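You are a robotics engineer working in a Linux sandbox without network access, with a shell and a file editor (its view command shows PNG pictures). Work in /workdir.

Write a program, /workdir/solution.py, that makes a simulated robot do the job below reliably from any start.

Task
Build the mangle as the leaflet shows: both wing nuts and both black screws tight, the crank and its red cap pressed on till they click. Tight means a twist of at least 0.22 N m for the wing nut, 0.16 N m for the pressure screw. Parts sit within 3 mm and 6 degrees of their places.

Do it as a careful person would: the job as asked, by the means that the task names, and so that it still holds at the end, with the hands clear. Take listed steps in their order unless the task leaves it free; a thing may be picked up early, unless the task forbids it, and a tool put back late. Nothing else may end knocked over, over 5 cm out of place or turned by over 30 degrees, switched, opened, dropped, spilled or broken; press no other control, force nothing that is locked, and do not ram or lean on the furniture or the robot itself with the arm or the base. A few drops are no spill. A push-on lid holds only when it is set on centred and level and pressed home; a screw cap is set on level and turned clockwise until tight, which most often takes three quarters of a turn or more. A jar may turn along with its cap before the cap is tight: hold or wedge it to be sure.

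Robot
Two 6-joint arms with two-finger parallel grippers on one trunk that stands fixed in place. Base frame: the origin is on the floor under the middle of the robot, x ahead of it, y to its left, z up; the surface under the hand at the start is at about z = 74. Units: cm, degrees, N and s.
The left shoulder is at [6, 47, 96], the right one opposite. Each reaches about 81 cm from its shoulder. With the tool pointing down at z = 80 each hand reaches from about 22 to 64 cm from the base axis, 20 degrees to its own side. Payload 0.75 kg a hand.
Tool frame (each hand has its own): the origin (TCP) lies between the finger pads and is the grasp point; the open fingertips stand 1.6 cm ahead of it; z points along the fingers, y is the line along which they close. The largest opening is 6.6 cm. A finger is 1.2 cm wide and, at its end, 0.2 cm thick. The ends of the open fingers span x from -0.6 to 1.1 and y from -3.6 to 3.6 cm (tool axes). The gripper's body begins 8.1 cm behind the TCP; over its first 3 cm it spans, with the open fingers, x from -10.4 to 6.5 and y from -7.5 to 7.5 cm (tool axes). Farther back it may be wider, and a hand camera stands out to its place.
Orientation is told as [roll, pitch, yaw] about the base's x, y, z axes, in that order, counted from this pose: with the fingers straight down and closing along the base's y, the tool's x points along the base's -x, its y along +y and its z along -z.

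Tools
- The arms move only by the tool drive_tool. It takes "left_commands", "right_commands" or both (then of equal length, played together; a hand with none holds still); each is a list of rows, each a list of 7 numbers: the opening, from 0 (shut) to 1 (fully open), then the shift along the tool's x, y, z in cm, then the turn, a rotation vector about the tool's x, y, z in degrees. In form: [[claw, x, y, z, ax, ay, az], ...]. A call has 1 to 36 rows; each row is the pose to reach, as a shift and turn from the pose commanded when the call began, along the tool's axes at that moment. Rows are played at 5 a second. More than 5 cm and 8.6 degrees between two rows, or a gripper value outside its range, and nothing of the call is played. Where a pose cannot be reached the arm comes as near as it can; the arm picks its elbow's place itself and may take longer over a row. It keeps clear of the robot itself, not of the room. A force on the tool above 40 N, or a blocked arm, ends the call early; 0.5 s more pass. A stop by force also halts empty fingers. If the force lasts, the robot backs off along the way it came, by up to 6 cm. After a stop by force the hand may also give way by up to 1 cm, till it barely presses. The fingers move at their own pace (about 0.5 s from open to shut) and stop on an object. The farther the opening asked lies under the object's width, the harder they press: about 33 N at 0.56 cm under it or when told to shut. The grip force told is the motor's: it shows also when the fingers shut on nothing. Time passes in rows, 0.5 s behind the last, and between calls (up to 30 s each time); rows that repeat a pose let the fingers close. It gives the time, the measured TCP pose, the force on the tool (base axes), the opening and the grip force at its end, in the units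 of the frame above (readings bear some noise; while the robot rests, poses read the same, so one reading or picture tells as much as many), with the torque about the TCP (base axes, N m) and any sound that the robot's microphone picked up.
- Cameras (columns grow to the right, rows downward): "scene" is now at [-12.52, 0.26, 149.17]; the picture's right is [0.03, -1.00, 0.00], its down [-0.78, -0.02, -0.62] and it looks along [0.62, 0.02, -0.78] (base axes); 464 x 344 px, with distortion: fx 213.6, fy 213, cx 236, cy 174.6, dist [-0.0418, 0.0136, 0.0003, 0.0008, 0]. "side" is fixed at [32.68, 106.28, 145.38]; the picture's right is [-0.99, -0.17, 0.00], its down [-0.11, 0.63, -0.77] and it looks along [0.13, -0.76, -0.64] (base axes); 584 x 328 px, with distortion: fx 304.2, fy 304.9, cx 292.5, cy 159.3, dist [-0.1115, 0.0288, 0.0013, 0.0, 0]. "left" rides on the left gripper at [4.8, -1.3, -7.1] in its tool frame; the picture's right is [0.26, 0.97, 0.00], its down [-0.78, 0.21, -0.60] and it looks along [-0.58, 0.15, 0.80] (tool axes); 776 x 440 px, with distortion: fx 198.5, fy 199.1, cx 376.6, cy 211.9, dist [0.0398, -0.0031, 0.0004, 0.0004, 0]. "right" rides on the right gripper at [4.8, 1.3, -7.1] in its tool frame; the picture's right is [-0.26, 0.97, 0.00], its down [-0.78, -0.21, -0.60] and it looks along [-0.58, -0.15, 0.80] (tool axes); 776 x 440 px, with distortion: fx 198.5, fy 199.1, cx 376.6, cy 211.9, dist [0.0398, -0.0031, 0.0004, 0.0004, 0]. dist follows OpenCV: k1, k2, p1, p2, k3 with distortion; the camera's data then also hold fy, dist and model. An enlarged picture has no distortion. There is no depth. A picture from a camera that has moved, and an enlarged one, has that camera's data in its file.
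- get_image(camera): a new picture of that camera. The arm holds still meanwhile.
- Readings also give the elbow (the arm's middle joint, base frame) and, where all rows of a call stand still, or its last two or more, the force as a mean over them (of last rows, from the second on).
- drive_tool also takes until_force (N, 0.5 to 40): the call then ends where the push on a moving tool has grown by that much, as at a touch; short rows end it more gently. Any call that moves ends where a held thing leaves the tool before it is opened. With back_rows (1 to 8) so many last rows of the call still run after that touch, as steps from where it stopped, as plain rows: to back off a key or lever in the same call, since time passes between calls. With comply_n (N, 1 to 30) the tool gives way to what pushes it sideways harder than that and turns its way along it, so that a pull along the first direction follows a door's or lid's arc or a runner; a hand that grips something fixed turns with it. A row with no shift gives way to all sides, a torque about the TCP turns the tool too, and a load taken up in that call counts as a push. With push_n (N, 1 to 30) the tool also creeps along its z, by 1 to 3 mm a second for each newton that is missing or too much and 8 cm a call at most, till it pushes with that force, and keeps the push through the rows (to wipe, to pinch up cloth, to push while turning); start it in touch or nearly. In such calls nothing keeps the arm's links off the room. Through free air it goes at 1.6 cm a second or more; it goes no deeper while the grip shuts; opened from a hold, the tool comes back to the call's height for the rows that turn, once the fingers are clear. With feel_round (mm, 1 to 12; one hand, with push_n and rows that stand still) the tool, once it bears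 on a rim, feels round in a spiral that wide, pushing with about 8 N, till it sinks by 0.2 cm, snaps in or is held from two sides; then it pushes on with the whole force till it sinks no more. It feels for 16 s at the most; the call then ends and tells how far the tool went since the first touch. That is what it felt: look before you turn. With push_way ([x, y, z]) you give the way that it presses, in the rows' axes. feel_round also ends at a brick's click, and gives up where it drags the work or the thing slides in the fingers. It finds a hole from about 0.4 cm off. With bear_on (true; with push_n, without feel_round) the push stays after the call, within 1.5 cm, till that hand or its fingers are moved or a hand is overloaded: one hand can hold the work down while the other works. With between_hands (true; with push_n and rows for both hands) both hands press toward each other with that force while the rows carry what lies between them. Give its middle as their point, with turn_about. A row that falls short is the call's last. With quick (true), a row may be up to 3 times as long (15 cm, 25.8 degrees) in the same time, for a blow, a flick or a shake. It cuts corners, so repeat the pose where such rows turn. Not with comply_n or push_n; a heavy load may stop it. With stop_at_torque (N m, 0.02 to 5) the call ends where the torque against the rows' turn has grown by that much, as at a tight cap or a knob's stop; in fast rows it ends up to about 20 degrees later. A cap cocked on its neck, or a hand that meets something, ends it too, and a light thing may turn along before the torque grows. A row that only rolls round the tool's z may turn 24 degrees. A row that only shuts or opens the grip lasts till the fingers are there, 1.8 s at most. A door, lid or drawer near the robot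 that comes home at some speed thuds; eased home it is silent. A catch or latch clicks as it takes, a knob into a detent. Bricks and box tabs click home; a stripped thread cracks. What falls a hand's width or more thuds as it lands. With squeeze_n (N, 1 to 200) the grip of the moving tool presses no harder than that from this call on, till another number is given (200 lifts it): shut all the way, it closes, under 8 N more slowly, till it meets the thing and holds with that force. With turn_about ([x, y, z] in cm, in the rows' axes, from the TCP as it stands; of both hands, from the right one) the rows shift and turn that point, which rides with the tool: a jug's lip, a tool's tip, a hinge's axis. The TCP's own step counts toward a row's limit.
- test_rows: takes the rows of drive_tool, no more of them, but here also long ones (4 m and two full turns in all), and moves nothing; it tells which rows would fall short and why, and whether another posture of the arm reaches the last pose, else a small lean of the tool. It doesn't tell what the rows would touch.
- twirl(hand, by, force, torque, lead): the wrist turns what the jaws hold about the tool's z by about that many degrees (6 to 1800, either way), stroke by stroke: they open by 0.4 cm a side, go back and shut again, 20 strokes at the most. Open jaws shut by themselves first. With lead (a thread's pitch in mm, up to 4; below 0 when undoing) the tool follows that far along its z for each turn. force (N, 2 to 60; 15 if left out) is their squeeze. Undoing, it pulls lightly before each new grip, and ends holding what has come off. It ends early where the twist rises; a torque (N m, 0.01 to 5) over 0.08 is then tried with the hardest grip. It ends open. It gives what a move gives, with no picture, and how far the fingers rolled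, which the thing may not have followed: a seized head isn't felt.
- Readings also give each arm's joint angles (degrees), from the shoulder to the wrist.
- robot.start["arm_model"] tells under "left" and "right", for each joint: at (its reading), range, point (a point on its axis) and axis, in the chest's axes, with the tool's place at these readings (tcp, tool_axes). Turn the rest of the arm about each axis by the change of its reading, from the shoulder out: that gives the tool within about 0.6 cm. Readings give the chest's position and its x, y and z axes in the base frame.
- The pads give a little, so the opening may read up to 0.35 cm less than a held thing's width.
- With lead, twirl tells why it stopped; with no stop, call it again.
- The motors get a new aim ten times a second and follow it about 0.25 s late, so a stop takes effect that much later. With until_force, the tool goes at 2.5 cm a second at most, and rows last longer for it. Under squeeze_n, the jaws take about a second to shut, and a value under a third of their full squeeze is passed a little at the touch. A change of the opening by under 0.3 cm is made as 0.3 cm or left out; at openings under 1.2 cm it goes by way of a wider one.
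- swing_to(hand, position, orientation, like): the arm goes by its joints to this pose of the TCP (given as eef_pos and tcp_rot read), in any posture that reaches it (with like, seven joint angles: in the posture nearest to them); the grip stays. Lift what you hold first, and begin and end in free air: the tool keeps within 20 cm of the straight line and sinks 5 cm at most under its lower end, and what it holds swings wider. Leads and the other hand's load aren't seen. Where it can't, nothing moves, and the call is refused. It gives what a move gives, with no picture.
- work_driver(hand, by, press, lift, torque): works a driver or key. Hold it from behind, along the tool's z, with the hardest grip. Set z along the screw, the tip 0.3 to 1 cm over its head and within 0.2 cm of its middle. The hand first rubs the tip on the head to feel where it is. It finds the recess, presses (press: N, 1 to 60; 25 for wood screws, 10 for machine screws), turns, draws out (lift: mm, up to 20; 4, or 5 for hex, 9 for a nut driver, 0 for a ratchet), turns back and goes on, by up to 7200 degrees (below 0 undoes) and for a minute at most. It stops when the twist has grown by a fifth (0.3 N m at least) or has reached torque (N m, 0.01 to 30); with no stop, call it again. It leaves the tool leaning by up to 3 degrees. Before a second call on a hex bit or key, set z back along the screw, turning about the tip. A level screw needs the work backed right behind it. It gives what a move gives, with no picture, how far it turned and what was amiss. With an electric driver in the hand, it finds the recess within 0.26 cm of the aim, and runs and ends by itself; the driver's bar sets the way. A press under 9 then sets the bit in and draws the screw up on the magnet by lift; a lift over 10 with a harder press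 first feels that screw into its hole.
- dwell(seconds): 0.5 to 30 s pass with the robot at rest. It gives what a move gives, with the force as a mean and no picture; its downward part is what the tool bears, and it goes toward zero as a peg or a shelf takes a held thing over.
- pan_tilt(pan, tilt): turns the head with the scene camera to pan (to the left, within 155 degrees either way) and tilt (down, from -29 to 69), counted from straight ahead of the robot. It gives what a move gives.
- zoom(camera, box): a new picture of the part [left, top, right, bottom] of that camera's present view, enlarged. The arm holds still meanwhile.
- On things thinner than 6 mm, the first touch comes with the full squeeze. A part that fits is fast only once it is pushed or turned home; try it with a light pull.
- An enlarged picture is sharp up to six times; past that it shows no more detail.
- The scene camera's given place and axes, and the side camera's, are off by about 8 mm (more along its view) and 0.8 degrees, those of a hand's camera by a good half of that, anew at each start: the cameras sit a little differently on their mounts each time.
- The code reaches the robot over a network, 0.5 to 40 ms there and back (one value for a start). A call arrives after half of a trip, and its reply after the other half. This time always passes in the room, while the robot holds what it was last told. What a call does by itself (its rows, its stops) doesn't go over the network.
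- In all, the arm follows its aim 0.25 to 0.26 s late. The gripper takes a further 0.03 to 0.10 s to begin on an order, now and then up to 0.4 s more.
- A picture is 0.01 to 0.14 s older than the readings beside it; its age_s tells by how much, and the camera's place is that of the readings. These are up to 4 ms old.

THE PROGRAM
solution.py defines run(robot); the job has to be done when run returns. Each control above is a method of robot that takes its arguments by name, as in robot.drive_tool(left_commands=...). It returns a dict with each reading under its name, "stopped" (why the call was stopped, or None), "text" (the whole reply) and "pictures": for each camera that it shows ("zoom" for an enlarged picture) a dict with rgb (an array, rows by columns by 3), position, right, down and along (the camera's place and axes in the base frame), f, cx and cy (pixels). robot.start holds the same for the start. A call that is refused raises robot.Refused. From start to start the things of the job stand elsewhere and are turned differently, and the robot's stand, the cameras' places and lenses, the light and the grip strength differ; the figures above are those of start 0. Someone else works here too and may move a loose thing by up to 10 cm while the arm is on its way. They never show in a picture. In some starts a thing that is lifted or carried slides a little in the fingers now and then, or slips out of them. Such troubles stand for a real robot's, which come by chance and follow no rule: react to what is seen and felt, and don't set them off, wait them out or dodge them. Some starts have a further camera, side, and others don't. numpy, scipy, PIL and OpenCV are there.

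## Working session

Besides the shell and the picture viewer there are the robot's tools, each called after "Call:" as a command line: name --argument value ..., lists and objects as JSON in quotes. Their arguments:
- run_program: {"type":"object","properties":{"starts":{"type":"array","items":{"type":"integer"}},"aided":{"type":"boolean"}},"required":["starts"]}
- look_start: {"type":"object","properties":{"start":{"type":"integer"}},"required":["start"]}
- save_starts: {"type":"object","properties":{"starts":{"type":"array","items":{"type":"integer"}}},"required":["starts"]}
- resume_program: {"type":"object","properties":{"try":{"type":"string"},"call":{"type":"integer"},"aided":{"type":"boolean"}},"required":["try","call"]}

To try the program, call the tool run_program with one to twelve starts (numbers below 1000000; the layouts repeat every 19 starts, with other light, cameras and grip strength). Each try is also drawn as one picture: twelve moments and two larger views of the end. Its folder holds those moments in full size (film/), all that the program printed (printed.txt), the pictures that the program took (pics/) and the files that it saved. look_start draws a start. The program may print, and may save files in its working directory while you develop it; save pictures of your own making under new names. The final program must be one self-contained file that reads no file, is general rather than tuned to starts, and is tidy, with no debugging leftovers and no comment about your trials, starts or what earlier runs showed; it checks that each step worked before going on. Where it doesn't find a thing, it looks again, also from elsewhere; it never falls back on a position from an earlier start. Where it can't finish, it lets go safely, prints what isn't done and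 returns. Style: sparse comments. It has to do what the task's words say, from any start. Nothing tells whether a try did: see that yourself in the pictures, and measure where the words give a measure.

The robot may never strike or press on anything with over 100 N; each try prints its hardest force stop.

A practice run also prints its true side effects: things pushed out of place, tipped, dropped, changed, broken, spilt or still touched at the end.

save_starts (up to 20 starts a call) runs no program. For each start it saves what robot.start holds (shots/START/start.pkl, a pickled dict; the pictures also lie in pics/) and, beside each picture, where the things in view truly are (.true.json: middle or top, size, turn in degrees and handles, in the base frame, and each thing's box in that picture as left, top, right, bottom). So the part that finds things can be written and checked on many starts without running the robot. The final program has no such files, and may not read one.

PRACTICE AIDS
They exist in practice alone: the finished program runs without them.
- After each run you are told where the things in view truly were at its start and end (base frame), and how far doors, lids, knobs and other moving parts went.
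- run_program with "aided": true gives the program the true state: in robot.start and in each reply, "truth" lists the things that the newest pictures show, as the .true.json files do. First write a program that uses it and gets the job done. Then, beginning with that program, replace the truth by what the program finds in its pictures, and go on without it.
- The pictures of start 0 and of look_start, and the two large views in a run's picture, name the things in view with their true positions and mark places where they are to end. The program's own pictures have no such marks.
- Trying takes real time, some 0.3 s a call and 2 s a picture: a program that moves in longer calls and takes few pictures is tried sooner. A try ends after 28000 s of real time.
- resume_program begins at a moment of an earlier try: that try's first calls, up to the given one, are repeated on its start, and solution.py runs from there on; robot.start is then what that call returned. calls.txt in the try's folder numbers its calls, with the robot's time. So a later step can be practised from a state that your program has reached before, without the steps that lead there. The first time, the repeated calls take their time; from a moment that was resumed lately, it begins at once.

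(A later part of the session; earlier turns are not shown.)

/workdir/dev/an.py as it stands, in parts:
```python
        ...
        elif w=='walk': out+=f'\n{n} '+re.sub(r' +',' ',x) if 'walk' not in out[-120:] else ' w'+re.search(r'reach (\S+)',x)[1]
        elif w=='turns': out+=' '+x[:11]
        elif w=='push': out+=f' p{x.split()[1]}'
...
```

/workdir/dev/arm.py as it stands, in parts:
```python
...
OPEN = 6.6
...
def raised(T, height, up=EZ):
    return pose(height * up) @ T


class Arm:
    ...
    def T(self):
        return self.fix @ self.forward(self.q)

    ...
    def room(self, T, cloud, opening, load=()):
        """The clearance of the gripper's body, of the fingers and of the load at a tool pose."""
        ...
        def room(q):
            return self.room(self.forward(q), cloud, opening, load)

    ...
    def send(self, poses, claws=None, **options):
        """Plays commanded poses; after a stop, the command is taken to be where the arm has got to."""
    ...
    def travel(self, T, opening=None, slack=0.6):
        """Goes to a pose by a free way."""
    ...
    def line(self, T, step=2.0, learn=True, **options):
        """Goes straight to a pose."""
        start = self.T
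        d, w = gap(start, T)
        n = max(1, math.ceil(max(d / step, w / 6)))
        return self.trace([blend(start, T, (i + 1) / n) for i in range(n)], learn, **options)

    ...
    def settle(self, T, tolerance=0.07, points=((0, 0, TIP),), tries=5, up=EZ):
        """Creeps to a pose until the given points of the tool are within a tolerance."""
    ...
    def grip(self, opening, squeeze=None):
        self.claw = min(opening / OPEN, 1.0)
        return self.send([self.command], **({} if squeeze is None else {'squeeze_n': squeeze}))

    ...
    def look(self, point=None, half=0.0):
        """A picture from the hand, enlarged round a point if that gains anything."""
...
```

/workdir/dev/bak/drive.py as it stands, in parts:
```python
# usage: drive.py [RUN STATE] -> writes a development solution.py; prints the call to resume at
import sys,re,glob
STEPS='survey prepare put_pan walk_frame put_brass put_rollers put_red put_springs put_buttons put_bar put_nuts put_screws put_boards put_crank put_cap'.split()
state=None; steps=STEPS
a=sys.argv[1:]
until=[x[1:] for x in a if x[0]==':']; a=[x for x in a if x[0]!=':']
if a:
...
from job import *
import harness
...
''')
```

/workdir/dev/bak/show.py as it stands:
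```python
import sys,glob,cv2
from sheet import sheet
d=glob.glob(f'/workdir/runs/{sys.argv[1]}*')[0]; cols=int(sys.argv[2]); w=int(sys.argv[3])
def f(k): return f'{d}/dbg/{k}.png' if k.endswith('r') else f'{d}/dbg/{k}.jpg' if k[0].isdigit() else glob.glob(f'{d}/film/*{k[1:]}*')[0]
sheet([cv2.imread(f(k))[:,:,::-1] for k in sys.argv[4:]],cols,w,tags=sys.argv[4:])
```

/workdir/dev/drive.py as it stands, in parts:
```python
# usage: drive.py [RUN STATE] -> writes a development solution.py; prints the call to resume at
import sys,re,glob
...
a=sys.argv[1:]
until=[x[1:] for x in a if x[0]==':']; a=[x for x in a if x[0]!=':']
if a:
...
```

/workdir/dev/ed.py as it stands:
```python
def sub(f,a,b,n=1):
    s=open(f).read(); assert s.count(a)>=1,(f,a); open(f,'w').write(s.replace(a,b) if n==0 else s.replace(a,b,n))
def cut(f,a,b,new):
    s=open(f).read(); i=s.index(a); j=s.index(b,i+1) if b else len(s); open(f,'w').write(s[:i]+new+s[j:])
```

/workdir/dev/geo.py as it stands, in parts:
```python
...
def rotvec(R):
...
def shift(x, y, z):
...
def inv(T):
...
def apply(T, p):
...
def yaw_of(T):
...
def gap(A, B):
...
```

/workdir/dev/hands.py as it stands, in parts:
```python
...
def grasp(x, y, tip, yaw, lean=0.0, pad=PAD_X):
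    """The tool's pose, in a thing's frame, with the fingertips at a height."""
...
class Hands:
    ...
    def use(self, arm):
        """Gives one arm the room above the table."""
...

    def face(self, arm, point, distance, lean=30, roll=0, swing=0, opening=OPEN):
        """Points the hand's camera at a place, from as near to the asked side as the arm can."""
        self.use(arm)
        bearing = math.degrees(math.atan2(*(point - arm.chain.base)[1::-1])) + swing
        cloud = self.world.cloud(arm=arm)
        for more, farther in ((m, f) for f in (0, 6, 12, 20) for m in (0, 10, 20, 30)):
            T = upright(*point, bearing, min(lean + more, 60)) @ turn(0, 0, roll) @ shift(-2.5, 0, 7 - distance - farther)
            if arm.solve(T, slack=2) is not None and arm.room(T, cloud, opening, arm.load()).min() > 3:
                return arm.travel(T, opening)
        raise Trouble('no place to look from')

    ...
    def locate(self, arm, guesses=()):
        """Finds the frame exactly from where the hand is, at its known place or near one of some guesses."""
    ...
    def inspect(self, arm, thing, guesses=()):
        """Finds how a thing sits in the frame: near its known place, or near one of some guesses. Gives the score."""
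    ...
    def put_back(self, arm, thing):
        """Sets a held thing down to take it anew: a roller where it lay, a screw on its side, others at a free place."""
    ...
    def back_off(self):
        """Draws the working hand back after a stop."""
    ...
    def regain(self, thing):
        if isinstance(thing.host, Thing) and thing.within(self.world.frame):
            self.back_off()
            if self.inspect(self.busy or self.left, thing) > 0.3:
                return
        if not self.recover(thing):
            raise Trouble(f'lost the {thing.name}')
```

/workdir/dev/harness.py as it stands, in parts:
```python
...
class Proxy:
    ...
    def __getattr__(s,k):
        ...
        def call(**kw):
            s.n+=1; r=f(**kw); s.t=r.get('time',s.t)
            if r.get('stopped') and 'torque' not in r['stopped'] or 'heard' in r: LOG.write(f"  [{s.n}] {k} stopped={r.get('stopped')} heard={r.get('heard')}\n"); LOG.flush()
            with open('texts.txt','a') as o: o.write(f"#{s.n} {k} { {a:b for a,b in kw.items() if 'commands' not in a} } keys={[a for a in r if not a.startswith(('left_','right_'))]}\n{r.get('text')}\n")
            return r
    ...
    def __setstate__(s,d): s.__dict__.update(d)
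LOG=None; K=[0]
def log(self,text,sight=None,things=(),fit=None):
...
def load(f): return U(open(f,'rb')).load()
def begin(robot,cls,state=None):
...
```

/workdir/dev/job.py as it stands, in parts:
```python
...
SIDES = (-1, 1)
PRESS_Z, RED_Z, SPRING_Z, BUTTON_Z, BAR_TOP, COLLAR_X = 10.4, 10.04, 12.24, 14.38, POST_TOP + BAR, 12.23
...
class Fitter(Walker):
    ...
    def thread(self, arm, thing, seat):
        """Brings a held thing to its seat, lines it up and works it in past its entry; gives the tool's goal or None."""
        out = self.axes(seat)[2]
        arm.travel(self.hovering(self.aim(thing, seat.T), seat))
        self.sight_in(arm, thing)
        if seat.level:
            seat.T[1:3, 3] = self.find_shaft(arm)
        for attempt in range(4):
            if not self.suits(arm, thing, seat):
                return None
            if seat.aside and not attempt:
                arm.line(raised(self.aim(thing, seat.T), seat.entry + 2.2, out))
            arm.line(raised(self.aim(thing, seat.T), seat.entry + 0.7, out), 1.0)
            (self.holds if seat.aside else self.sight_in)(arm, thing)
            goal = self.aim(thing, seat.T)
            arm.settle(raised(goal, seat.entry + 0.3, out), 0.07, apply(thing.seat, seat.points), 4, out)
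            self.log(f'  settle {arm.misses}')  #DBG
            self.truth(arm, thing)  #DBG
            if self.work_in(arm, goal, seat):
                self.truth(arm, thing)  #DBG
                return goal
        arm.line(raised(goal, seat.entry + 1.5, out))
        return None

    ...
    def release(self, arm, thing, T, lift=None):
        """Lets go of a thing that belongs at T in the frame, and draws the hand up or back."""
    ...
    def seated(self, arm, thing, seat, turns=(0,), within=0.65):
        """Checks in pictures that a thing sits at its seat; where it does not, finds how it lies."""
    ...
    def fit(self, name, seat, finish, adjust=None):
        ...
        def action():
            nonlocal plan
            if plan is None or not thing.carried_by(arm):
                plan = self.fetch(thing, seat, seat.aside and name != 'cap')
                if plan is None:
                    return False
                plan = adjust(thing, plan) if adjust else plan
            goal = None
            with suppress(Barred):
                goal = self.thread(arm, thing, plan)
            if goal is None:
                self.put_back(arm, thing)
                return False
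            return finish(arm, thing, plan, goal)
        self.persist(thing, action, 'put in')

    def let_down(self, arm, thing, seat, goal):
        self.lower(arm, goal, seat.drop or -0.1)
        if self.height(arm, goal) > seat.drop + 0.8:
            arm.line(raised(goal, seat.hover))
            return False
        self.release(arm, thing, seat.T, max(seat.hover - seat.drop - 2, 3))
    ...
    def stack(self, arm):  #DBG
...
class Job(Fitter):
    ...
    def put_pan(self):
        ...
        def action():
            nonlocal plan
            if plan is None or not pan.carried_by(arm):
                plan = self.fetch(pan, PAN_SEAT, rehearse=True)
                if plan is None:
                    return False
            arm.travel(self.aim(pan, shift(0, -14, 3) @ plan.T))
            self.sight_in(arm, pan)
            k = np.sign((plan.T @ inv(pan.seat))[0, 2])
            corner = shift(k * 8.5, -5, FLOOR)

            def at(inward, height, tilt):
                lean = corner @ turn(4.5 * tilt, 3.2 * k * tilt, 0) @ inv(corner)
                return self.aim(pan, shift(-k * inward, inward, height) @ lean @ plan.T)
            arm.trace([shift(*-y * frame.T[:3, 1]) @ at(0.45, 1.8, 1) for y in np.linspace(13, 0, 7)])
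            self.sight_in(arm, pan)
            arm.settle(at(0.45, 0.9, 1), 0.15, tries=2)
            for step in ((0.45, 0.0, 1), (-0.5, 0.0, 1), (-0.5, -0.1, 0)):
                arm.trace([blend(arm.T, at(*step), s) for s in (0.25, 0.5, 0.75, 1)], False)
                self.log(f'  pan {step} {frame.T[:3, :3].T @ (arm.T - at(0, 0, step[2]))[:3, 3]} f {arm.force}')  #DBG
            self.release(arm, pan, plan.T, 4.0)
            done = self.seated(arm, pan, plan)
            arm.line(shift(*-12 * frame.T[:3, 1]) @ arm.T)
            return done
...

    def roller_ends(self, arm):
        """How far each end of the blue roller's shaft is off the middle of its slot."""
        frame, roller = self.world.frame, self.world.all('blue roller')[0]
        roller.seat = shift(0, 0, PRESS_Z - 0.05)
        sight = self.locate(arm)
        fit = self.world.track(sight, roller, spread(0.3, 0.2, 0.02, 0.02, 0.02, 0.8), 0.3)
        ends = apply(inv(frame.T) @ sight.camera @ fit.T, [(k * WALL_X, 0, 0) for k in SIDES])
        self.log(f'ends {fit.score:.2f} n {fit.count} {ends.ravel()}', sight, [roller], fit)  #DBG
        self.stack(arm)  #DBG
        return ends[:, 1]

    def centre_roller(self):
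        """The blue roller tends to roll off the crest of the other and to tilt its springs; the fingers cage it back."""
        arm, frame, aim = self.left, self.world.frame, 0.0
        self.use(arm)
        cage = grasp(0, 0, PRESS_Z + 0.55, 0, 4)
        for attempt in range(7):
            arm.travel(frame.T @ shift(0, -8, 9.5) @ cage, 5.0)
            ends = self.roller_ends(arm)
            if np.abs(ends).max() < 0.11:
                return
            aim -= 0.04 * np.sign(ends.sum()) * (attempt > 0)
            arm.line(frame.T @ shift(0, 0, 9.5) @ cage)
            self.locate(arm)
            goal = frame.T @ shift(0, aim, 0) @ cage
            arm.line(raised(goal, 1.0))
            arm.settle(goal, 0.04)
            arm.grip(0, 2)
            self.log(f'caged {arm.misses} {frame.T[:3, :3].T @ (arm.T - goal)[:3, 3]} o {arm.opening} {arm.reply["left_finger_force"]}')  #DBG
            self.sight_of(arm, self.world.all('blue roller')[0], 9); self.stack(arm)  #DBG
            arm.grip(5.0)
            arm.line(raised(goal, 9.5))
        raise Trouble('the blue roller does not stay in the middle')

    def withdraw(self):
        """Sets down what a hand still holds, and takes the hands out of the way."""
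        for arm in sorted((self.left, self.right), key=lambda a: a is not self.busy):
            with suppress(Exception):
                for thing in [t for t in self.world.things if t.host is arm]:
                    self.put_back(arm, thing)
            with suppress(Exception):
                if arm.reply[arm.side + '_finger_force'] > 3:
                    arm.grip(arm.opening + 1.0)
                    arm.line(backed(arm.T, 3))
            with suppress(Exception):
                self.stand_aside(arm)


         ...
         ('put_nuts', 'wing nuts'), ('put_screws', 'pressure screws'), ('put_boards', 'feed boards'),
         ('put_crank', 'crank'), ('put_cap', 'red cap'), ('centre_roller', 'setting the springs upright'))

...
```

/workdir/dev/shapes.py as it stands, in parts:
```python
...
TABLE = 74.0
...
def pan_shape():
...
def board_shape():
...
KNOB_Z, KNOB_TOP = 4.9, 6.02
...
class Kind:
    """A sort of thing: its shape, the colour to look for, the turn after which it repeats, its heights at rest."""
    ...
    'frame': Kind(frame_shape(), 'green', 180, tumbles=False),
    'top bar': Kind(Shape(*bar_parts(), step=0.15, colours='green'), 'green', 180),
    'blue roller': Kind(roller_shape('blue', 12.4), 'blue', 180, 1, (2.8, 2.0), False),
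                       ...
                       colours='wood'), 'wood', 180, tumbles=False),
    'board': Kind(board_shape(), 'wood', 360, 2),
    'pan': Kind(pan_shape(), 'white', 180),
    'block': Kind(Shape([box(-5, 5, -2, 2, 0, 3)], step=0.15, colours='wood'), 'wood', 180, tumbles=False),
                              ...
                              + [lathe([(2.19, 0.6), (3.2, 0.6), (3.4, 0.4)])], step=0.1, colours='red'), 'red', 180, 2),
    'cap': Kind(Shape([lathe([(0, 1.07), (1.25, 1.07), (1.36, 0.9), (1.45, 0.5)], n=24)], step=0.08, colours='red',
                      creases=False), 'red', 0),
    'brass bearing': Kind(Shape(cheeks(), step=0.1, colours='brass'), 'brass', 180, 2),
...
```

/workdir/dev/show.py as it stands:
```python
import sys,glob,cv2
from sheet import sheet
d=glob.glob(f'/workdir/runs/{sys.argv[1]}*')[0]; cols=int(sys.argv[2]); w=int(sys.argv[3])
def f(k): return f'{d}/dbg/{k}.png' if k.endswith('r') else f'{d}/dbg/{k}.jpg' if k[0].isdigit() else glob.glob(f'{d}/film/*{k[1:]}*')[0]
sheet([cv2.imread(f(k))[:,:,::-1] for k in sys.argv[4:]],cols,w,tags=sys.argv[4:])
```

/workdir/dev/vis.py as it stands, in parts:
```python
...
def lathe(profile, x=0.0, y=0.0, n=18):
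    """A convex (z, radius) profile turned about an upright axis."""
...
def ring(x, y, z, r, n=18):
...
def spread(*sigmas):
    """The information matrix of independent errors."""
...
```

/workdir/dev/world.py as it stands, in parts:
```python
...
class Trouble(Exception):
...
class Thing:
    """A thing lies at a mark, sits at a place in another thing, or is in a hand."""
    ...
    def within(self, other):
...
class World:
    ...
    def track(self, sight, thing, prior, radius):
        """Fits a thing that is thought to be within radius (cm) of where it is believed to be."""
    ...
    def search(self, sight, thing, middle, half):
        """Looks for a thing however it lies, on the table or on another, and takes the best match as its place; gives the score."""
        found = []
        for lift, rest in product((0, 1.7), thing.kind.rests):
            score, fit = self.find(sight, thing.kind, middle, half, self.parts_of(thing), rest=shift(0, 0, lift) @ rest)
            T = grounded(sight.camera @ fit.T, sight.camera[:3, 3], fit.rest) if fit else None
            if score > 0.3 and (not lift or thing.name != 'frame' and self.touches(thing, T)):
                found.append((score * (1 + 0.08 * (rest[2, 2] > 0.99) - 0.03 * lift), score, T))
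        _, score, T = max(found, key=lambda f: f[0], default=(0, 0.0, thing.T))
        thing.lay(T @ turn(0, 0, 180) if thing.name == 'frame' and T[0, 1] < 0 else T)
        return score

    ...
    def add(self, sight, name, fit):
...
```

View /workdir/pics/a.png

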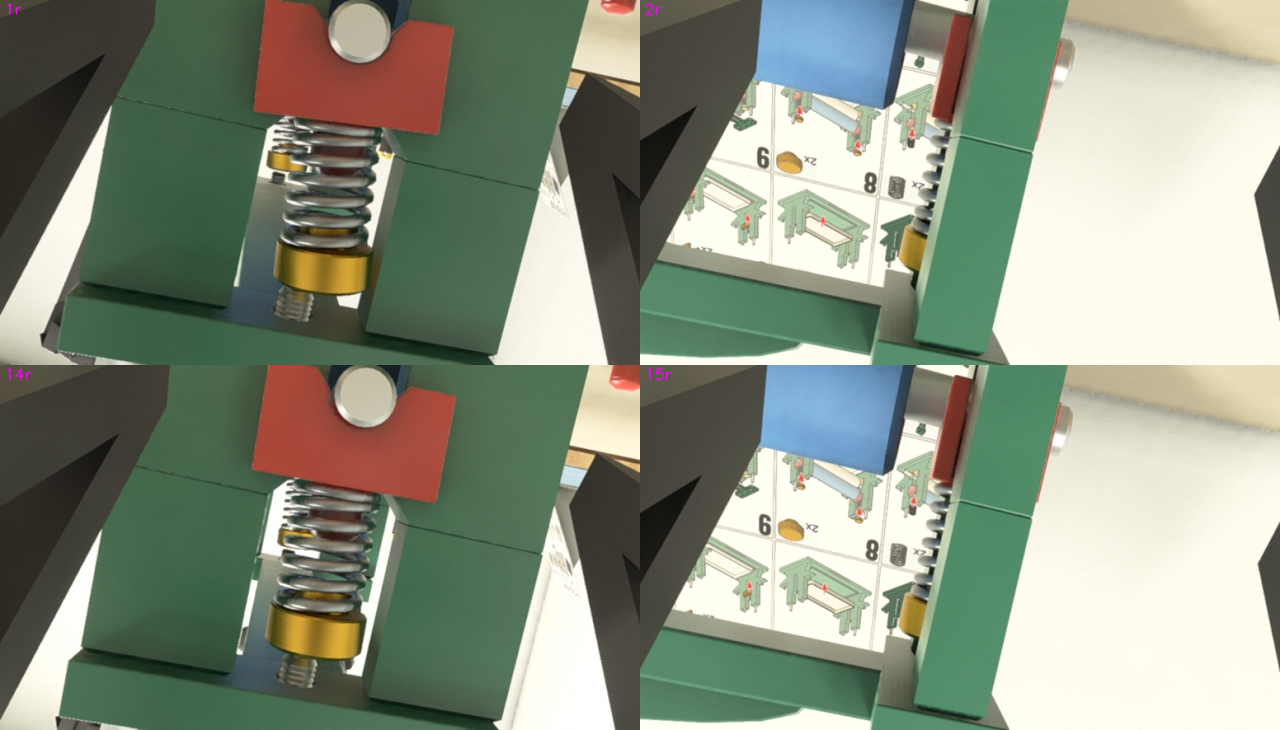

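```bash
cd /workdir/dev; python - <<'EOF'
from ed import *
cut('job.py',"    def roller_ends(self, arm):","    def withdraw(self):",'''    def button_offset(self, k):
        """How far a button is off the middle between its posts, as seen from the side."""
        arm, frame = self.left if k < 0 else self.right, self.world.frame
        button = max(self.world.all('button'), key=lambda b: k * b.seat[0, 3])
        button.seat, at = shift(k * WALL_X, 0, BUTTON_Z - 0.1), apply(frame.T, (k * WALL_X, 0, 14))
        self.face(arm, at, 15, 60, bearing=yaw_of(frame.T) + 90 * (k + 1))
        self.locate(arm)
        sight = arm.look(at, 3.5)
        fit = self.world.track(sight, button, spread(0.1, 0.3, 0.06, 3, 1.5, 0.1), 0.45)
        offset = apply(inv(frame.T) @ sight.camera @ fit.T, (0, 0, 0.75))[1]
        self.log(f'button {k} {fit.score:.2f} n {fit.count} {offset:.2f} {rotvec(inv(frame.T) @ sight.camera @ fit.T)}', sight, [button], fit)  #DBG
        self.stack(arm)  #DBG
        return offset

    def cage_roller(self, y):
        """Closes the fingers lightly round the blue roller, astride the bar, with their middle at a place across the frame."""
        arm, frame, cage = self.left, self.world.frame, grasp(0, y, PRESS_Z + 0.55, 0, 4)
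        self.use(arm)
        arm.travel(raised(frame.T @ cage, 9.5), 5.0)
        self.locate(arm)
        goal = frame.T @ cage
        arm.line(raised(goal, 1.0))
        for _ in range(5):
            arm.line(goal)
            if (np.abs((inv(goal) @ arm.T)[:3, 3]) < (0.4, 0.04, 0.25)).all():
                break
        arm.grip(0, 2)
        self.log(f'caged {y:.2f} {_} {frame.T[:3, :3].T @ (arm.T - goal)[:3, 3]} o {arm.opening} {arm.reply["left_finger_force"]}')  #DBG
        arm.grip(5.0)
        arm.line(raised(goal, 9.5))

    def right_springs(self):
        """The blue roller tends to roll off the crest of the other, and so to lever its springs against the posts."""
        aim = 0.0
        for attempt in range(10):
            offsets = (self.button_offset(k) for k in SIDES)
            side = np.sign(next((y for y in offsets if abs(y) > (0.22 if attempt < 5 else 0.27)), 0))
            if not side:
                return
            aim = side * (min(side * aim + 0.03, 0.2) if side * aim > 0 else 0.13)
            try:
                self.cage_roller(aim)
            except (Bump, Barred):
                self.back_off()
        raise Trouble('the springs still lean')

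''')
sub('job.py',"('centre_roller', 'setting","('right_springs', 'setting")
sub('drive.py',"centre_roller","right_springs",0)
sub('hands.py',"def face(self, arm, point, distance, lean=30, roll=0, swing=0, opening=OPEN):","def face(self, arm, point, distance, lean=30, roll=0, bearing=None):")
sub('hands.py',"        bearing = math.degrees(math.atan2(*(point - arm.chain.base)[1::-1])) + swing\n","        if bearing is None:\n            bearing = math.degrees(math.atan2(*(point - arm.chain.base)[1::-1]))\n")
sub('hands.py',"arm.room(T, cloud, opening, arm.load()).min() > 3:\n                return arm.travel(T, opening)","arm.room(T, cloud, OPEN, arm.load()).min() > 3:\n                return arm.travel(T, OPEN)")
EOF
grep -n "self.face(" *.py | grep -v "^t[0-9]\|_old\|manual\|^ex" | cut -c1-120; cat > /workdir/solution.py <<'EOF'
import sys; sys.path.insert(0,'/workdir/dev')
from job import *
import harness
@harness.guard
def run(robot):
    J=harness.begin(robot,Job,'/workdir/runs/049_start3/state_put_screws.pkl')
    for y in (-0.3,0.3,0.3,-0.3,0):
        J.right_springs()
        if y: J.log('---- upset'); J.cage_roller(y)
EOF
```

```text
hands.py:127:                self.face(arm, aim, 30, lean, roll)
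hands.py:513:            self.face(arm, place, 16 + thing.kind.size + 2 * look, 15, roll)
job.py:513:        self.face(arm, at, 15, 60, bearing=yaw_of(frame.T) + 90 * (k + 1))
```

Call:
resume_program --try "049_start3" --call 948 --aided true

```text
start 3: the program ran to its end; ended at 1658 s after 201 calls; force stops 0; side effects: none; picture: runs/059_start3/film.png
truly, at the start (base frame, cm): mangle frame middle [47.1, 16.1, 83.8], turned -86.0 degrees; drip pan middle [54.2, -18.2, 75.0], turned -91.0 degrees; drive roller middle [45.2, 35.1, 76.8], turned -90.0 degrees; pressure roller middle [43.8, 42.7, 76.8], turned -90.0 degrees; top bar middle [28.8, 18.6, 75.3], turned -90.0 degrees; brass bearing middle [28.5, -1.1, 75.1], turned -116.0 degrees; sliding bearing middle [35.3, -3.8, 75.7], turned -97.0 degrees; coil spring middle [33.9, -17.3, 75.4], turned -64.0 degrees; spring button middle [24.4, -17.7, 74.7], turned -75.0 degrees; feed board middle [48.0, 51.3, 74.5], turned -2.0 degrees; brass bearing middle [28.2, -7.7, 75.1], turned -85.0 degrees; sliding bearing middle [35.5, -9.5, 75.7], turned -72.0 degrees; coil spring middle [29.4, -16.3, 75.4], turned -67.0 degrees; spring button middle [30.3, -26.8, 74.7], turned -63.0 degrees; feed board middle [52.5, 64.6, 74.5], turned -18.0 degrees; wing nut middle [40.1, 0.6, 75.0], turned -9.0 degrees
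truly, at the end (base frame, cm): mangle frame middle [41.4, 16.5, 83.8], turned -106.0 degrees; drip pan middle [41.5, 16.6, 76.6], turned -106.0 degrees; drive roller middle [41.1, 15.3, 80.4], turned 164.0 degrees; pressure roller middle [41.3, 16.4, 84.3], turned 164.0 degrees; top bar middle [41.3, 16.5, 91.9], turned -106.0 degrees; brass bearing middle [44.3, 26.7, 79.7], turned -106.0 degrees; sliding bearing middle [44.2, 26.6, 85.6], turned -106.0 degrees; coil spring middle [38.6, 6.4, 87.5], turned 19.0 degrees; spring button middle [44.1, 26.6, 89.0], turned 3.0 degrees; feed board middle [48.0, 51.3, 74.5], turned -2.0 degrees; brass bearing middle [38.6, 6.5, 79.7], turned -106.0 degrees; sliding bearing middle [38.6, 6.4, 85.6], turned 74.0 degrees; coil spring middle [44.1, 26.6, 87.5], turned 2.0 degrees; spring button middle [38.5, 6.3, 89.0], turned 19.0 degrees; feed board middle [52.5, 64.6, 74.5], turned -18.0 degrees; wing nut middle [41.3, 27.5, 92.8], turned -145.0 degrees
real 366
```

```bash
cd /workdir/dev; ./stk 059 | sed 's/| wing nut[^|]*//g; s/| top bar[^|]*//; s/| pressure [^|]*//g; s/^\[[0-9]* [0-9]*s\] //; s/ t90//' | awk '/^stack/{print "   " $0; next}{printf "\n%s", $0}' | grep . | cut -c1-190;  python show.py 059 2 500 $(grep -a "] button" ../runs/059*/log.txt | head -4| sed 's/.*<//; s/>//')
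```

```text
button -1 0.54 n 154 0.35 [-3.61 -2.75 -0. ] <2>   stack blue 0.15 -0.16 | red -0.09 t6 | red 0.09 t4 | but 0.34 t4 
caged 0.13 0 [ 0.06 -0.09 -0.22] o 3.91 1.7
button -1 0.54 n 143 0.37 [-3.61 -2.7 -0. ] <5>   stack blue 0.12 -0.07 | red -0.09 t6 | but 0.32 t6 | red 0.09 t5 
caged 0.16 4 [ 0.14 -0.08 0.08] o 3.65 3.1
button -1 0.57 n 136 0.39 [-3.01 -2.7 -0. ] <8>   stack blue 0.12 -0.07 | red 0.00 t5 | but 0.32 t5 | red 0.09 t1 
caged 0.19 0 [-0.18 -0.1 -0.19] o 3.84 3.5
button -1 0.57 n 163 0.20 [-1.67 -3.09 -0. ] <11>   stack blue 0.12 -0.07 | red -0.09 t3 | but 0.13 t3 | red 0.09 t1 
button 1 0.67 n 174 -0.02 [-0.21 3.12 -0. ] <13>   stack blue 0.12 -0.07 | red -0.09 t3 | but 0.13 t3 | red 0.09 t1 
---- upset
caged -0.30 4 [-0.18 0.02 -0.1 ] o 4.03 2.1
button -1 0.55 n 141 0.37 [-3.05 -2.59 -0. ] <16>   stack blue 0.15 -0.16 | red -0.09 t6 | red 0.09 t6 | but 0.34 t6 
caged 0.13 1 [-0.02 0.08 -0.03] o 3.72 3.6
button -1 0.57 n 164 0.08 [-0.24 -2.98 0. ] <19>   stack blue 0.10 0.03 | red -0.09 t1 | but 0.03 t1 | red 0.09 t1 | but 0.12 t1 
button 1 0.66 n 173 0.03 [-0.6 3.3 -0. ] <21>   stack blue 0.10 0.03 | red -0.09 t1 | but 0.03 t1 | red 0.09 t1 | but 0.12 t1 
---- upset
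caged 0.30 1 [ 0.07 -0.02 0. ] o 3.76 1.1
button -1 0.59 n 149 -0.30 [ 4.83 -2.33 0. ] <24>   stack blue 0.14 0.25 | red -0.09 t7 | red 0.09 t3 | but -0.07 t3 
caged -0.13 0 [ 0.04 0.05 -0.11] o 3.8 3.7
button -1 0.54 n 146 0.31 [-2.55 -2.58 -0. ] <27>   stack blue 0.12 -0.07 | red -0.09 t5 | but 0.22 t5 | red 0.09 t2 | but 0.22 t2 
caged 0.13 0 [-0.07 -0.08 -0.05] o 3.72 3.6
button -1 0.62 n 164 -0.03 [ 0.35 -2.95 -0. ] <30>   stack blue 0.12 -0.07 | red -0.09 t0 | but -0.09 t0 | red 0.09 t4 | but 0.34 t4 
button 1 0.64 n 164 0.23 [-3.24 3.43 -0. ] <32>   stack blue 0.12 -0.07 | red -0.09 t0 | but -0.09 t0 | red 0.09 t4 | but 0.34 t4 
caged 0.16 0 [ 0.02 -0.11 -0.09] o 3.76 3.5
button -1 0.61 n 170 -0.05 [ 0.69 -2.91 0. ] <35>   stack blue 0.12 -0.07 | red -0.09 t0 | red 0.09 t6 | but 0.44 t6 
button 1 0.60 n 159 0.32 [-3.98 2.86 0. ] <37>   stack blue 0.12 -0.07 | red -0.09 t0 | but -0.09 t0 | red 0.09 t6 | but 0.44 t6 
caged 0.19 1 [-0.11 -0. 0.26] o 3.53 4.4
button -1 0.61 n 161 -0.04 [ 1. -3.11 0. ] <40>   stack blue 0.19 0.06 | red -0.09 t0 | red 0.09 t0 | but 0.12 t0 
button 1 0.67 n 174 -0.02 [ 0.82 3.39 -0. ] <42>   stack blue 0.19 0.06 | red -0.09 t0 | but -0.09 t0 | red 0.09 t0 | but 0.12 t0 
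---- upset
caged 0.30 1 [-0.04 -0.07 0.12] o 3.61 2.6
button -1 0.57 n 154 -0.30 [ 4.64 -2.3 0. ] <45>   stack blue 0.14 0.25 | red -0.09 t7 | red 0.09 t6 | but -0.20 t6 
caged -0.13 0 [ 0.06 0.04 -0.16] o 3.88 1.4
button -1 0.59 n 163 0.06 [ 0.67 -3.01 0. ] <48>   stack blue 0.12 -0.07 | red -0.09 t0 | but 0.00 t0 | red 0.09 t0 | but 0.22 t0 
button 1 0.67 n 173 0.13 [-0.23 3.45 -0. ] <50>   stack blue 0.12 -0.07 | red -0.09 t0 | but 0.00 t0 | red 0.09 t0 | but 0.22 t0 
---- upset
caged -0.30 0 [-0.1 0.08 -0.39] o 4.07 2.6
button -1 0.54 n 149 0.35 [-3.85 -2.46 -0. ] <53>   stack blue 0.15 -0.16 | red 0.00 t6 | red 0.09 t6 | but 0.44 t6 
caged 0.13 0 [-0.14 -0.13 -0.25] o 3.91 3.7
button -1 0.56 n 135 0.39 [-4.02 -2.64 -0. ] <56>   stack blue 0.15 -0.16 | red 0.00 t6 | but 0.32 t6 | red 0.09 t6 | but 0.44 t6 
caged 0.16 1 [ 0.11 -0.13 0.1 ] o 3.65 3.4
button -1 0.62 n 171 -0.08 [ 0.31 -2.9 -0. ] <59>   stack blue 0.12 -0.07 | red -0.09 t0 | but -0.19 t0 | red 0.09 t1 | but 0.02 t1 
button 1 0.67 n 174 -0.08 [-0.01 3.34 -0. ] <61>   stack blue 0.12 -0.07 | red -0.09 t0 | but -0.19 t0 | red 0.09 t1 | but 0.02 t1 
```

```bash
cd /workdir/dev; ./lg 054_start4 "saved put_nuts" | grep -av "stack\|locate" | sed 's/^\[[0-9]* [0-9]*s\] //' | head -48 | cut -c1-130; sed -n '/^def screw_shape/,/return/p' shapes.py | cut -c1-200; grep -n "KNOB_Z" shapes.py | head -2
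```

```text
=== saved put_nuts at call 690
carry by right lean 45 to [10.5 0. 16.5]
spot screw 0.56 edges 0.49 <126>
take screw right miss [-0.04 0.11 0.04 -0.06 -0.02 -0.37] opening 3.02 settle [0.37, 0.12, 0.12]
holds screw 0.42 [0.01 -0.02 -0.01 0.47 0.6 -0.39] 0.43 [-0.05 -0. 0.09 0.92 0.37 -0.54] <128>
holds screw 0.43 [0. 0.01 -0.01 0.12 0.29 -0.08] 0.43 [-0.06 0.01 0.09 0.48 -0.47 -0.2 ] <130>
settle [0.29, 0.14, 0.07]
feed -0.30 [-0.19 0.04 0.06] 1.0 f [-0.44 0.58 6.8 ]
rubbed [-0.07 -0.05 0.18] 0.6 f [-5.28 1.19 -0.4 ]
feed -0.30 [-0.04 -0.02 0.08] 0.6 f [-0.38 0.71 3.9 ]
rubbed [-0.1 0.01 0.1 ] 0.6 f [-5.37 1.16 0.6 ]
feed -0.30 [-0.11 0. 0.07] 0.8 f [0.35 0.77 5.5 ]
holds screw 0.43 [0. 0.02 -0.01 0.1 0.25 -0.04] 0.44 [0.2 0.02 0.08 -0.12 2.22 0.28] <132>
settle [0.14, 0.09]
feed -0.30 [0. -0.09 0.08] 0.5 f [-5.61 0.96 0.3 ]
rubbed [0.03 0.04 0.07] 0.7 f [-4.8 1.91 0.6 ]
feed -0.33 [-0.12 -0.02 0.07] 0.6 f [3.35 -0.64 -0.5 ]
rubbed [-0.04 -0.03 0.18] 0.7 f [-3.5 0.48 0.1 ]
feed -0.30 [-0.17 0.02 0.08] 0.6 f [6.12 -0.87 0.2 ]
holds screw 0.42 [0.01 0.01 -0.01 0.13 -0.41 -0.07] 0.45 [0.07 0.02 -0.1 0.26 -0.9 0.06] <134>
settle [0.55, 0.3, 0.21, 0.15, 0.06]
feed -0.30 [-0.11 0.06 0.07] 0.5 f [-1.12 0.96 4.1 ]
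rubbed [0.11 -0.04 0.13] 0.1 f [0.39 -0.17 -0.6 ]
feed -0.30 [0. -0.06 -0.5 ] 0.3 f [7.24 -1.3 -0.8 ]
feed -0.90 [0.1 -0.03 -1.22] 0.6 f [-1.16 -0.34 -1.7 ]
lower -0.10 [0.11 -0.02 0.13] f [1.8 2.2 1.3]
inspect screw 0.53 n 281 off [0.02 -0.02 -0.02] [0.32 1.46 0.65] of [0.53 0.47 0.52] <136>
seated screw 0.53 off 0.17
carry by left lean 0 to [-10.5 0. 16.5]
inspect screw 0.48 n 257 off [-0.05 -0.01 -0.13] [-0.03 -0.5 0.98] of [0.48] <138>
take screw left miss [0.18 0.01 0.23 0.18 0.47 0.01] opening 3.06 settle [0.26, 0.03]
 [749] drive_tool stopped=stopped in row 2 (left hand): the held thing left the tool; the commanded pose is now the measured one h
recover screw near [40.12 12.07 74.6 ]
search screw 0.43 [49.47 5.15 75.58] [-1. -0. 0.]
search screw 0.33 [49.69 5.35 75.58] [-1. -0. 0.] <139>
search screw 0.33 [24.79 21.73 80.02] [0. -0. -1.]
search screw 0.00 [24.79 21.73 80.02] [0. -0. -1.] <140>
search screw 0.00 [56.2 16.73 74.6 ] [0. -0. 1.]
search screw 0.00 [56.2 16.73 74.6 ] [0. -0. 1.]
search screw 0.00 [56.2 16.73 74.6 ] [0. -0. 1.]
 hands.py", line 468, in persist
 job.py", line 469, in action
 hands.py", line 311, in take
 arm.py", line 262, in line
 arm.py", line 270, in trace
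 arm.py", line 217, in follow
 arm.py", line 192, in send
world.Lost
def screw_shape():
    lobe = np.array([(k * (x - d), j * y, z) for z, d in ((KNOB_Z, 0), (KNOB_TOP - 0.12, 0), (KNOB_TOP, 0.12))
                     for x, y in ((1.58, 0.12), (1.45, 0.36), (1.12, 0.65)) for k in (1, -1) for j in (1, -1)])
    return Shape([apply(turn(0, 0, 60 * k), lobe) for k in range(3)] + [lathe([(0, 0.38), (KNOB_Z, 0.38)], n=12)],
115:KNOB_Z, KNOB_TOP = 4.9, 6.02
119:    lobe = np.array([(k * (x - d), j * y, z) for z, d in ((KNOB_Z, 0), (KNOB_TOP - 0.12, 0), (KNOB_TOP, 0.12))
```

```bash
cd /workdir/dev; python show.py 054_start4 2 640 129r 130 134r 126r
```

```text
(no output)
```

View /workdir/pics/a.png

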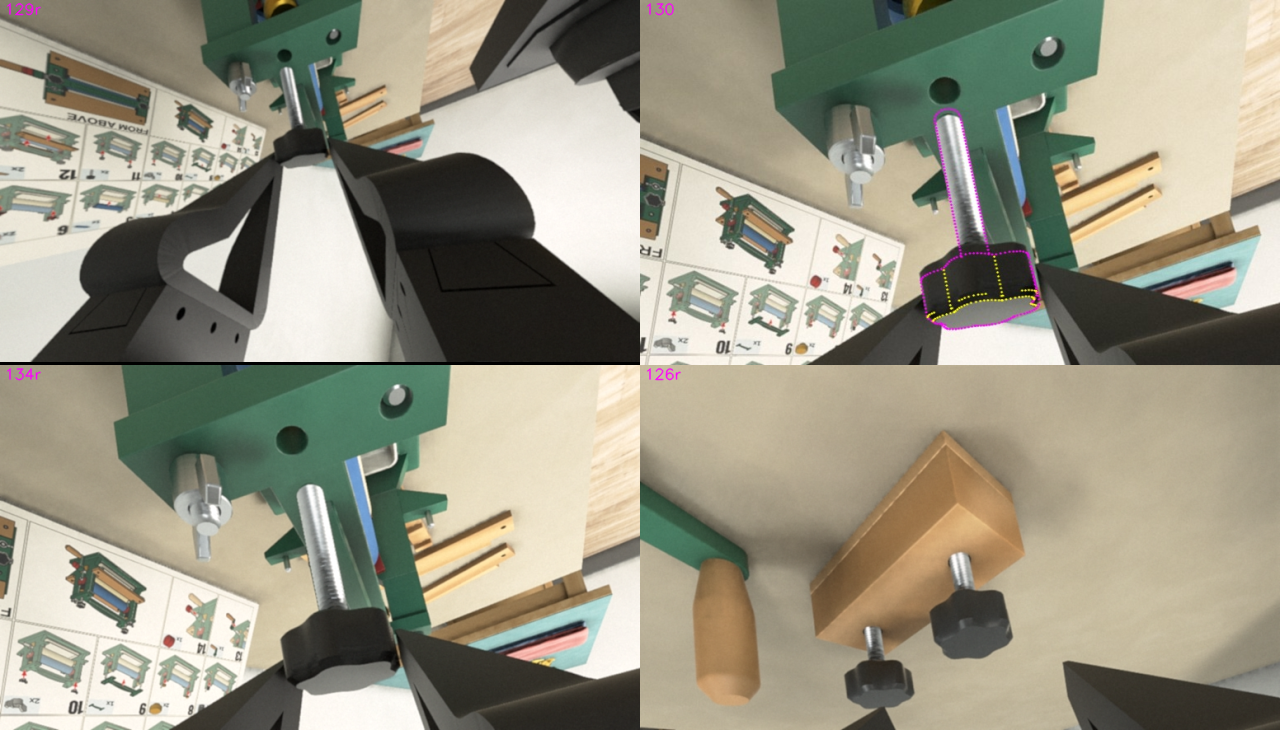

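```bash
cd /workdir/dev; python - <<'EOF'
from ed import *
sub('shapes.py',"[lathe([(0, 0.38), (KNOB_Z, 0.38)], n=12)]","[lathe([(0, 0.26), (0.12, 0.38), (KNOB_Z, 0.38)], n=12)]")
sub('shapes.py',"step=0.15, colours='green'), 'green', 180),","step=0.15, colours='green'), 'green', 180, tumbles=False),")
sub('shapes.py',"Kind(board_shape(), 'wood', 360, 2),","Kind(board_shape(), 'wood', 360, 2, tumbles=False),")
sub('shapes.py',"Kind(pan_shape(), 'white', 180),","Kind(pan_shape(), 'white', 180, tumbles=False),")
sub('shapes.py',"(1.45, 0.5)], n=24)], step=0.08, colours='red',\n                      creases=False)","(1.45, 0.5)], n=24)], [ring(0, 0, -0.001, 0.62)],\n                      step=0.08, colours='red', creases=False)")
sub('world.py',"found.append((score * (1 + 0.08 * (rest[2, 2] > 0.99) - 0.03 * lift), score, T))",
 "found.append((fit.fill * (fit.score - 0.2) * fit.count * (1 + 0.1 * (rest[2, 2] > 0.99) - 0.03 * lift), score, T))")
sub('hands.py','''        if isinstance(thing.host, Thing) and thing.within(self.world.frame):
            self.back_off()
            if self.inspect(self.busy or self.left, thing) > 0.3:
                return
''','''        arm, frame = self.busy or self.left, self.world.frame
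        if thing.host is arm and thing.source[2, 3] > TABLE + 8 and gap(arm.trail @ thing.seat, thing.source)[0] < 5:
            thing.attach(frame, inv(frame.T) @ thing.source)
        if isinstance(thing.host, Thing) and thing.within(frame):
            self.back_off()
            if self.inspect(arm, thing) > 0.3:
                return
''')
f='job.py'
sub(f,"        for attempt in range(4):\n            if not self.suits","        for attempt, hop in enumerate((0, 0.2, -0.2, 0.4, -0.4)):\n            if not self.suits")
sub(f,"            goal = self.aim(thing, seat.T)\n            arm.settle(raised(goal, seat.entry + 0.3","            goal = self.aim(thing, seat.T)\n            goal = raised(goal, hop, np.cross(goal[:3, 1], out))\n            arm.settle(raised(goal, seat.entry + 0.3")
sub(f,'''            with suppress(Barred):
                goal = self.thread(arm, thing, plan)
            if goal is None:
                self.put_back(arm, thing)
''','''            try:
                goal = self.thread(arm, thing, plan)
            except Barred:
                pass
            except Lost as lost:
                if lost.args or gap(arm.trail @ thing.seat, self.world.frame.T @ plan.T)[0] > plan.entry + 1.5:
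                    raise
                self.release(arm, thing, plan.T)
                return self.seated(arm, thing, plan) and finish == self.let_down
            if goal is None:
                self.put_back(arm, thing)
''')
sub(f,'''            arm.line(goal)
            if (np.abs''','''            arm.line(goal)
            arm.send([arm.command])
            if (np.abs''')
f='harness.py'
sub(f,'''            s.n+=1; r=f(**kw); s.t=r.get('time',s.t)
''','''            fell=False
            key=f'{DOOM[0]}_commands'
            if key in kw:
                rows=kw[key]
                if rows[-1][0]>0: DOOM[0]=None
                elif len(rows)>DOOM[1]:
                    rows=[list(x) for x in rows[:DOOM[1]+3]]
                    for x in rows[DOOM[1]:]: x[0]=min(DOOM[2],1.0)
                    kw[key]=rows; fell=True; DOOM[0]=None
                else: DOOM[1]-=len(rows)+2
                DOOM[1]=max(DOOM[1],0)
            s.n+=1; r=f(**kw); s.t=r.get('time',s.t)
            if fell: r=dict(r); r['stopped']='INJECTED: the held thing left the tool'
''')
sub(f,"LOG=None; K=[0]",'''LOG=None; K=[0]; DOOM=[None,0,0]
def drops(robot,p,names=None):
    import world
    rng=np.random.default_rng(int(abs(robot.start['left_eef_pos'][0])*1000)+int(time.time())); old=world.Thing.attach; seen=set()
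    def attach(t,host,seat):
        old(t,host,seat)
        if hasattr(host,'side') and id(t) not in seen and (names is None or t.name in names) and rng.random()<p:
            seen.add(id(t)); DOOM[:]=[host.side,int(rng.integers(1,20)),(host.opening+1.5)/6.6]
    world.Thing.attach=attach''')
sub('drive.py',"until=[x[1:]","P=([float(x[1:]) for x in a if x[0]=='%']+[0])[0]; a=[x for x in a if x[0]!='%']\nuntil=[x[1:]")
sub('drive.py',"    try:\n        for step","    harness.drops(robot,{P})\n    try:\n        for step")
sub('an.py',"        elif w=='turns'","        elif w=='button': out+=f' B{x.split()[1]}:{x.split()[5]}'+(f'({num[0]})' if float(num[0])<0.45 else '')\n        elif w=='caged': out+=' cage'\n        elif w=='turns'")
EOF
grep -n "import time" geo.py vis.py; python drive.py 054_start5 put_pan :put_brass
```

```text
geo.py:2:import time
054_start5 89
```

Call:
resume_program --try "054_start5" --call 89 --aided true

```text
start 5: the program ran to its end; ended at 434 s after 228 calls; force stops 9, the hardest at 49 N; side effects: none; picture: runs/060_start5/film.png
truly, at the start (base frame, cm): mangle frame middle [57.1, 7.9, 83.8], turned -93.0 degrees; drip pan middle [60.8, -27.1, 75.0], turned -94.0 degrees; drive roller middle [51.7, 30.2, 76.8], turned -95.0 degrees; pressure roller middle [50.9, 37.9, 76.8], turned -95.0 degrees; top bar middle [33.2, 10.6, 75.3], turned -91.0 degrees; brass bearing middle [31.3, -7.6, 75.1], turned -102.0 degrees; sliding bearing middle [37.2, -8.2, 75.7], turned -83.0 degrees; coil spring middle [34.5, -21.0, 75.4], turned -115.0 degrees; spring button middle [30.3, -19.0, 74.7], turned -101.0 degrees; feed board middle [50.4, 47.1, 74.5], turned -2.0 degrees; brass bearing middle [43.3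, -2.5, 75.1], turned -108.0 degrees; sliding bearing middle [32.5, -14.6, 75.7], turned -97.0 degrees; coil spring middle [37.9, -14.0, 75.4], turned -109.0 degrees; spring button middle [32.8, -30.1, 74.7], turned -71.0 degrees; feed board middle [52.2, 57.1, 74.5], turned 1.0 degrees; wing nut middle [37.2, -4.0, 75.0], turned 14.0 degrees
truly, at the end (base frame, cm): mangle frame middle [54.3, 9.5, 83.8], turned -96.0 degrees; drip pan middle [54.3, 9.4, 76.6], turned -95.0 degrees; drive roller middle [51.7, 30.2, 76.8], turned -95.0 degrees; pressure roller middle [50.9, 37.9, 76.8], turned -95.0 degrees; top bar middle [45.2, 68.4, 75.3], turned -1.0 degrees; brass bearing middle [31.3, -7.6, 75.1], turned -102.0 degrees; sliding bearing middle [37.2, -8.2, 75.7], turned -83.0 degrees; coil spring middle [34.5, -21.0, 75.4], turned -115.0 degrees; spring button middle [30.3, -19.0, 74.7], turned -101.0 degrees; feed board middle [50.4, 47.1, 74.5], turned -2.0 degrees; brass bearing middle [33.1, 58.1, 75.1], turned -121.0 degrees; sliding bearing middle [32.5, -14.6, 75.7], turned -97.0 degrees; coil spring middle [37.9, -14.0, 75.4], turned -109.0 degrees; spring button middle [32.8, -30.1, 74.7], turned -71.0 degrees; feed board middle [52.2, 57.1, 74.5], turned 1.0 degrees; wing nut middle [37.2, -4.0, 75.0], turned 14.0 degrees
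raise Trouble('the frame could not be brought within reach')
world.Trouble: the frame could not be brought within reach

real 289
```

```bash
cd /workdir/dev; ./lg 060 | grep -av "stack\|locate\|feed\|lower\|settle\|truth" | sed 's/^\[[0-9]* [0-9]*s\] //' | cut -c1-120 | head -70
```

```text
walk [57. 8.18 -92.13] reach -15.5 goal [37. 14.18 -105. ] 2.6
shift brass bearing by left to [32. 58.] 60 lean 24
spot brass bearing 0.74 edges 0.70 <1>
holds brass bearing 0.64 [0.02 0.02 -0.01 0.1 0.09 0.06] 0.65 [0.03 0.02 -0.02 0.31 0.05 0.05] <2>
tow R 45 to [56.34 8.73 -96.17]
 [108] drive_tool stopped=stopped in row 4 (left hand): the force on the tool passed its limit at 40 N (the readings are
relaxed [0.46 -0.01 0.67] f [-5.7 4.9 -5.3] 1.41
frame [56.29 8.64 -96.63] off the guess [0.05 0.42 -0.45]
walk [56.29 8.64 -96.63] reach -14.3 goal [37. 13.64 -105. ] 2.2
tow L 45 to [50.74 8.19 -77.8 ]
 [119] drive_tool stopped=stopped in row 4 (left hand): the force on the tool passed its limit at 40 N (the readings are
relaxed [-7.64 -3.39 0.48] f [-8.8 4.3 2.8] 1.4
frame [55.68 8.93 -95.24] off the guess [0.37 0.05 -1.6 ]
walk [55.68 8.93 -95.24] reach -13.8 goal [37. 13.93 -105. ] 2.4
tow L 35 to [50.21 8.4 -76.24]
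 [130] drive_tool stopped=stopped in row 4 (left hand): the arm was blocked; the commanded pose is now the measured one 
relaxed [-8.79 -3.36 0.43] f [1.6 -2.1 -4. ] 1.39
frame [55.69 8.95 -95.17] off the guess [0.09 -0.03 0.06]
walk [55.69 8.95 -95.17] reach -13.8 goal [37. 13.95 -105. ] 2.5
tow L 35 to [50.21 8.4 -76.23]
 [141] drive_tool stopped=stopped in row 4 (left hand): the arm was blocked; the commanded pose is now the measured one 
relaxed [-8.78 -3.38 0.49] f [1. -1.6 -2.9] 1.39
frame [55.68 8.96 -95.07] off the guess [0.11 -0.03 0.15]
walk [55.68 8.96 -95.07] reach -13.8 goal [37. 13.96 -105. ] 2.5
tow L 35 to [50.19 8.4 -76.11]
 [153] drive_tool stopped=stopped in row 4 (left hand): the arm was blocked; the commanded pose is now the measured one 
relaxed [-8.19 -3.46 0.78] f [4.3 -4.6 -4.4] 1.4
frame [55.58 9.01 -94.75] off the guess [0.08 0.47 0.36]
walk [55.58 9.01 -94.75] reach -13.7 goal [37. 14.01 -105. ] 2.5
tow L 35 to [48.6 9.77 -75.75]
 [164] drive_tool stopped=stopped in row 4 (left hand): the arm was blocked; the commanded pose is now the measured one 
relaxed [-10.22 -2.1 0.43] f [4. -4.1 -0.7] 1.39
frame [55.52 9.03 -94.64] off the guess [0.09 -0.04 0.11]
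walk [55.52 9.03 -94.64] reach -13.7 goal [37. 14.03 -105. ] 2.5
tow L 35 to [48.57 9.76 -75.67]
 [175] drive_tool stopped=stopped in row 4 (left hand): the arm was blocked; the commanded pose is now the measured one 
relaxed [-10.34 -2.11 0.43] f [1.8 -2.4 -5.6] 1.39
frame [55.54 9. -94.6 ] off the guess [0.13 -0.11 0.07]
walk [55.54 9. -94.6 ] reach -13.7 goal [37. 14. -105.] 2.5
tow R 35 to [54.35 10.04 -101.57]
 [186] drive_tool stopped=stopped in row 4 (left hand): the force on the tool passed its limit at 40 N (the readings are
relaxed [-0.9 1.15 0.77] f [-1.9 1.3 -5.6] 1.39
frame [55. 9.41 -97.72] off the guess [-0.02 0.31 0.35]
walk [55. 9.41 -97.72] reach -12.7 goal [37. 14.41 -105. ] 2.8
tow L 45 to [50.5 8.03 -78.78]
 [197] drive_tool stopped=stopped in row 4 (left hand): the force on the tool passed its limit at 40 N (the readings are
relaxed [-7.17 -4.1 0.35] f [0.7 -2.3 0.5] 1.39
frame [54.47 9.66 -96. ] off the guess [-0.12 0.18 1.78]
walk [54.47 9.66 -96. ] reach -12.4 goal [37. 13.66 -105. ] 2.2
tow L 35 to [49.03 9.17 -77.05]
 [208] drive_tool stopped=stopped in row 4 (left hand): the arm was blocked; the commanded pose is now the measured one 
relaxed [-8.83 -3.26 0.47] f [4.9 -2.3 -5.8] 1.39
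frame [54.53 9.64 -96.11] off the guess [0.13 -0. -0.06]
walk [54.53 9.64 -96.11] reach -12.4 goal [37. 13.64 -105. ] 2.2
tow L 35 to [49.05 9.18 -77.13]
 [220] drive_tool stopped=stopped in row 4 (left hand): the arm was blocked; the commanded pose is now the measured one 
relaxed [-8.91 -3.2 0.37] f [2.4 -2.8 -2. ] 1.39
frame [54.51 9.66 -95.99] off the guess [0.07 -0.12 0.14]
walk [54.51 9.66 -95.99] reach -12.4 goal [37. 13.66 -105. ] 2.2
tow L 35 to [49.02 9.2 -77.02]
 [231] drive_tool stopped=stopped in row 4 (left hand): the arm was blocked; the commanded pose is now the measured one 
relaxed [-8.8 -3.19 0.42] f [1.8 -2.5 -2.6] 1.39
frame [54.5 9.64 -96. ] off the guess [0.08 0. 0.02]
walk [54.5 9.64 -96. ] reach -12.4 goal [37. 13.64 -105. ] 2.2
tow L 35 to [49. 9.17 -76.99]
 [242] drive_tool stopped=stopped in row 4 (left hand): the arm was blocked; the commanded pose is now the measured one 
relaxed [-8.79 -3.23 0.44] f [6.9 -4.8 -5.3] 1.39
frame [54.46 9.66 -95.86] off the guess [0.07 -0.02 0.13]
walk [54.46 9.66 -95.86] reach -12.4 goal [37. 13.66 -105. ] 2.2
tow L 35 to [48.97 9.18 -76.89]
```

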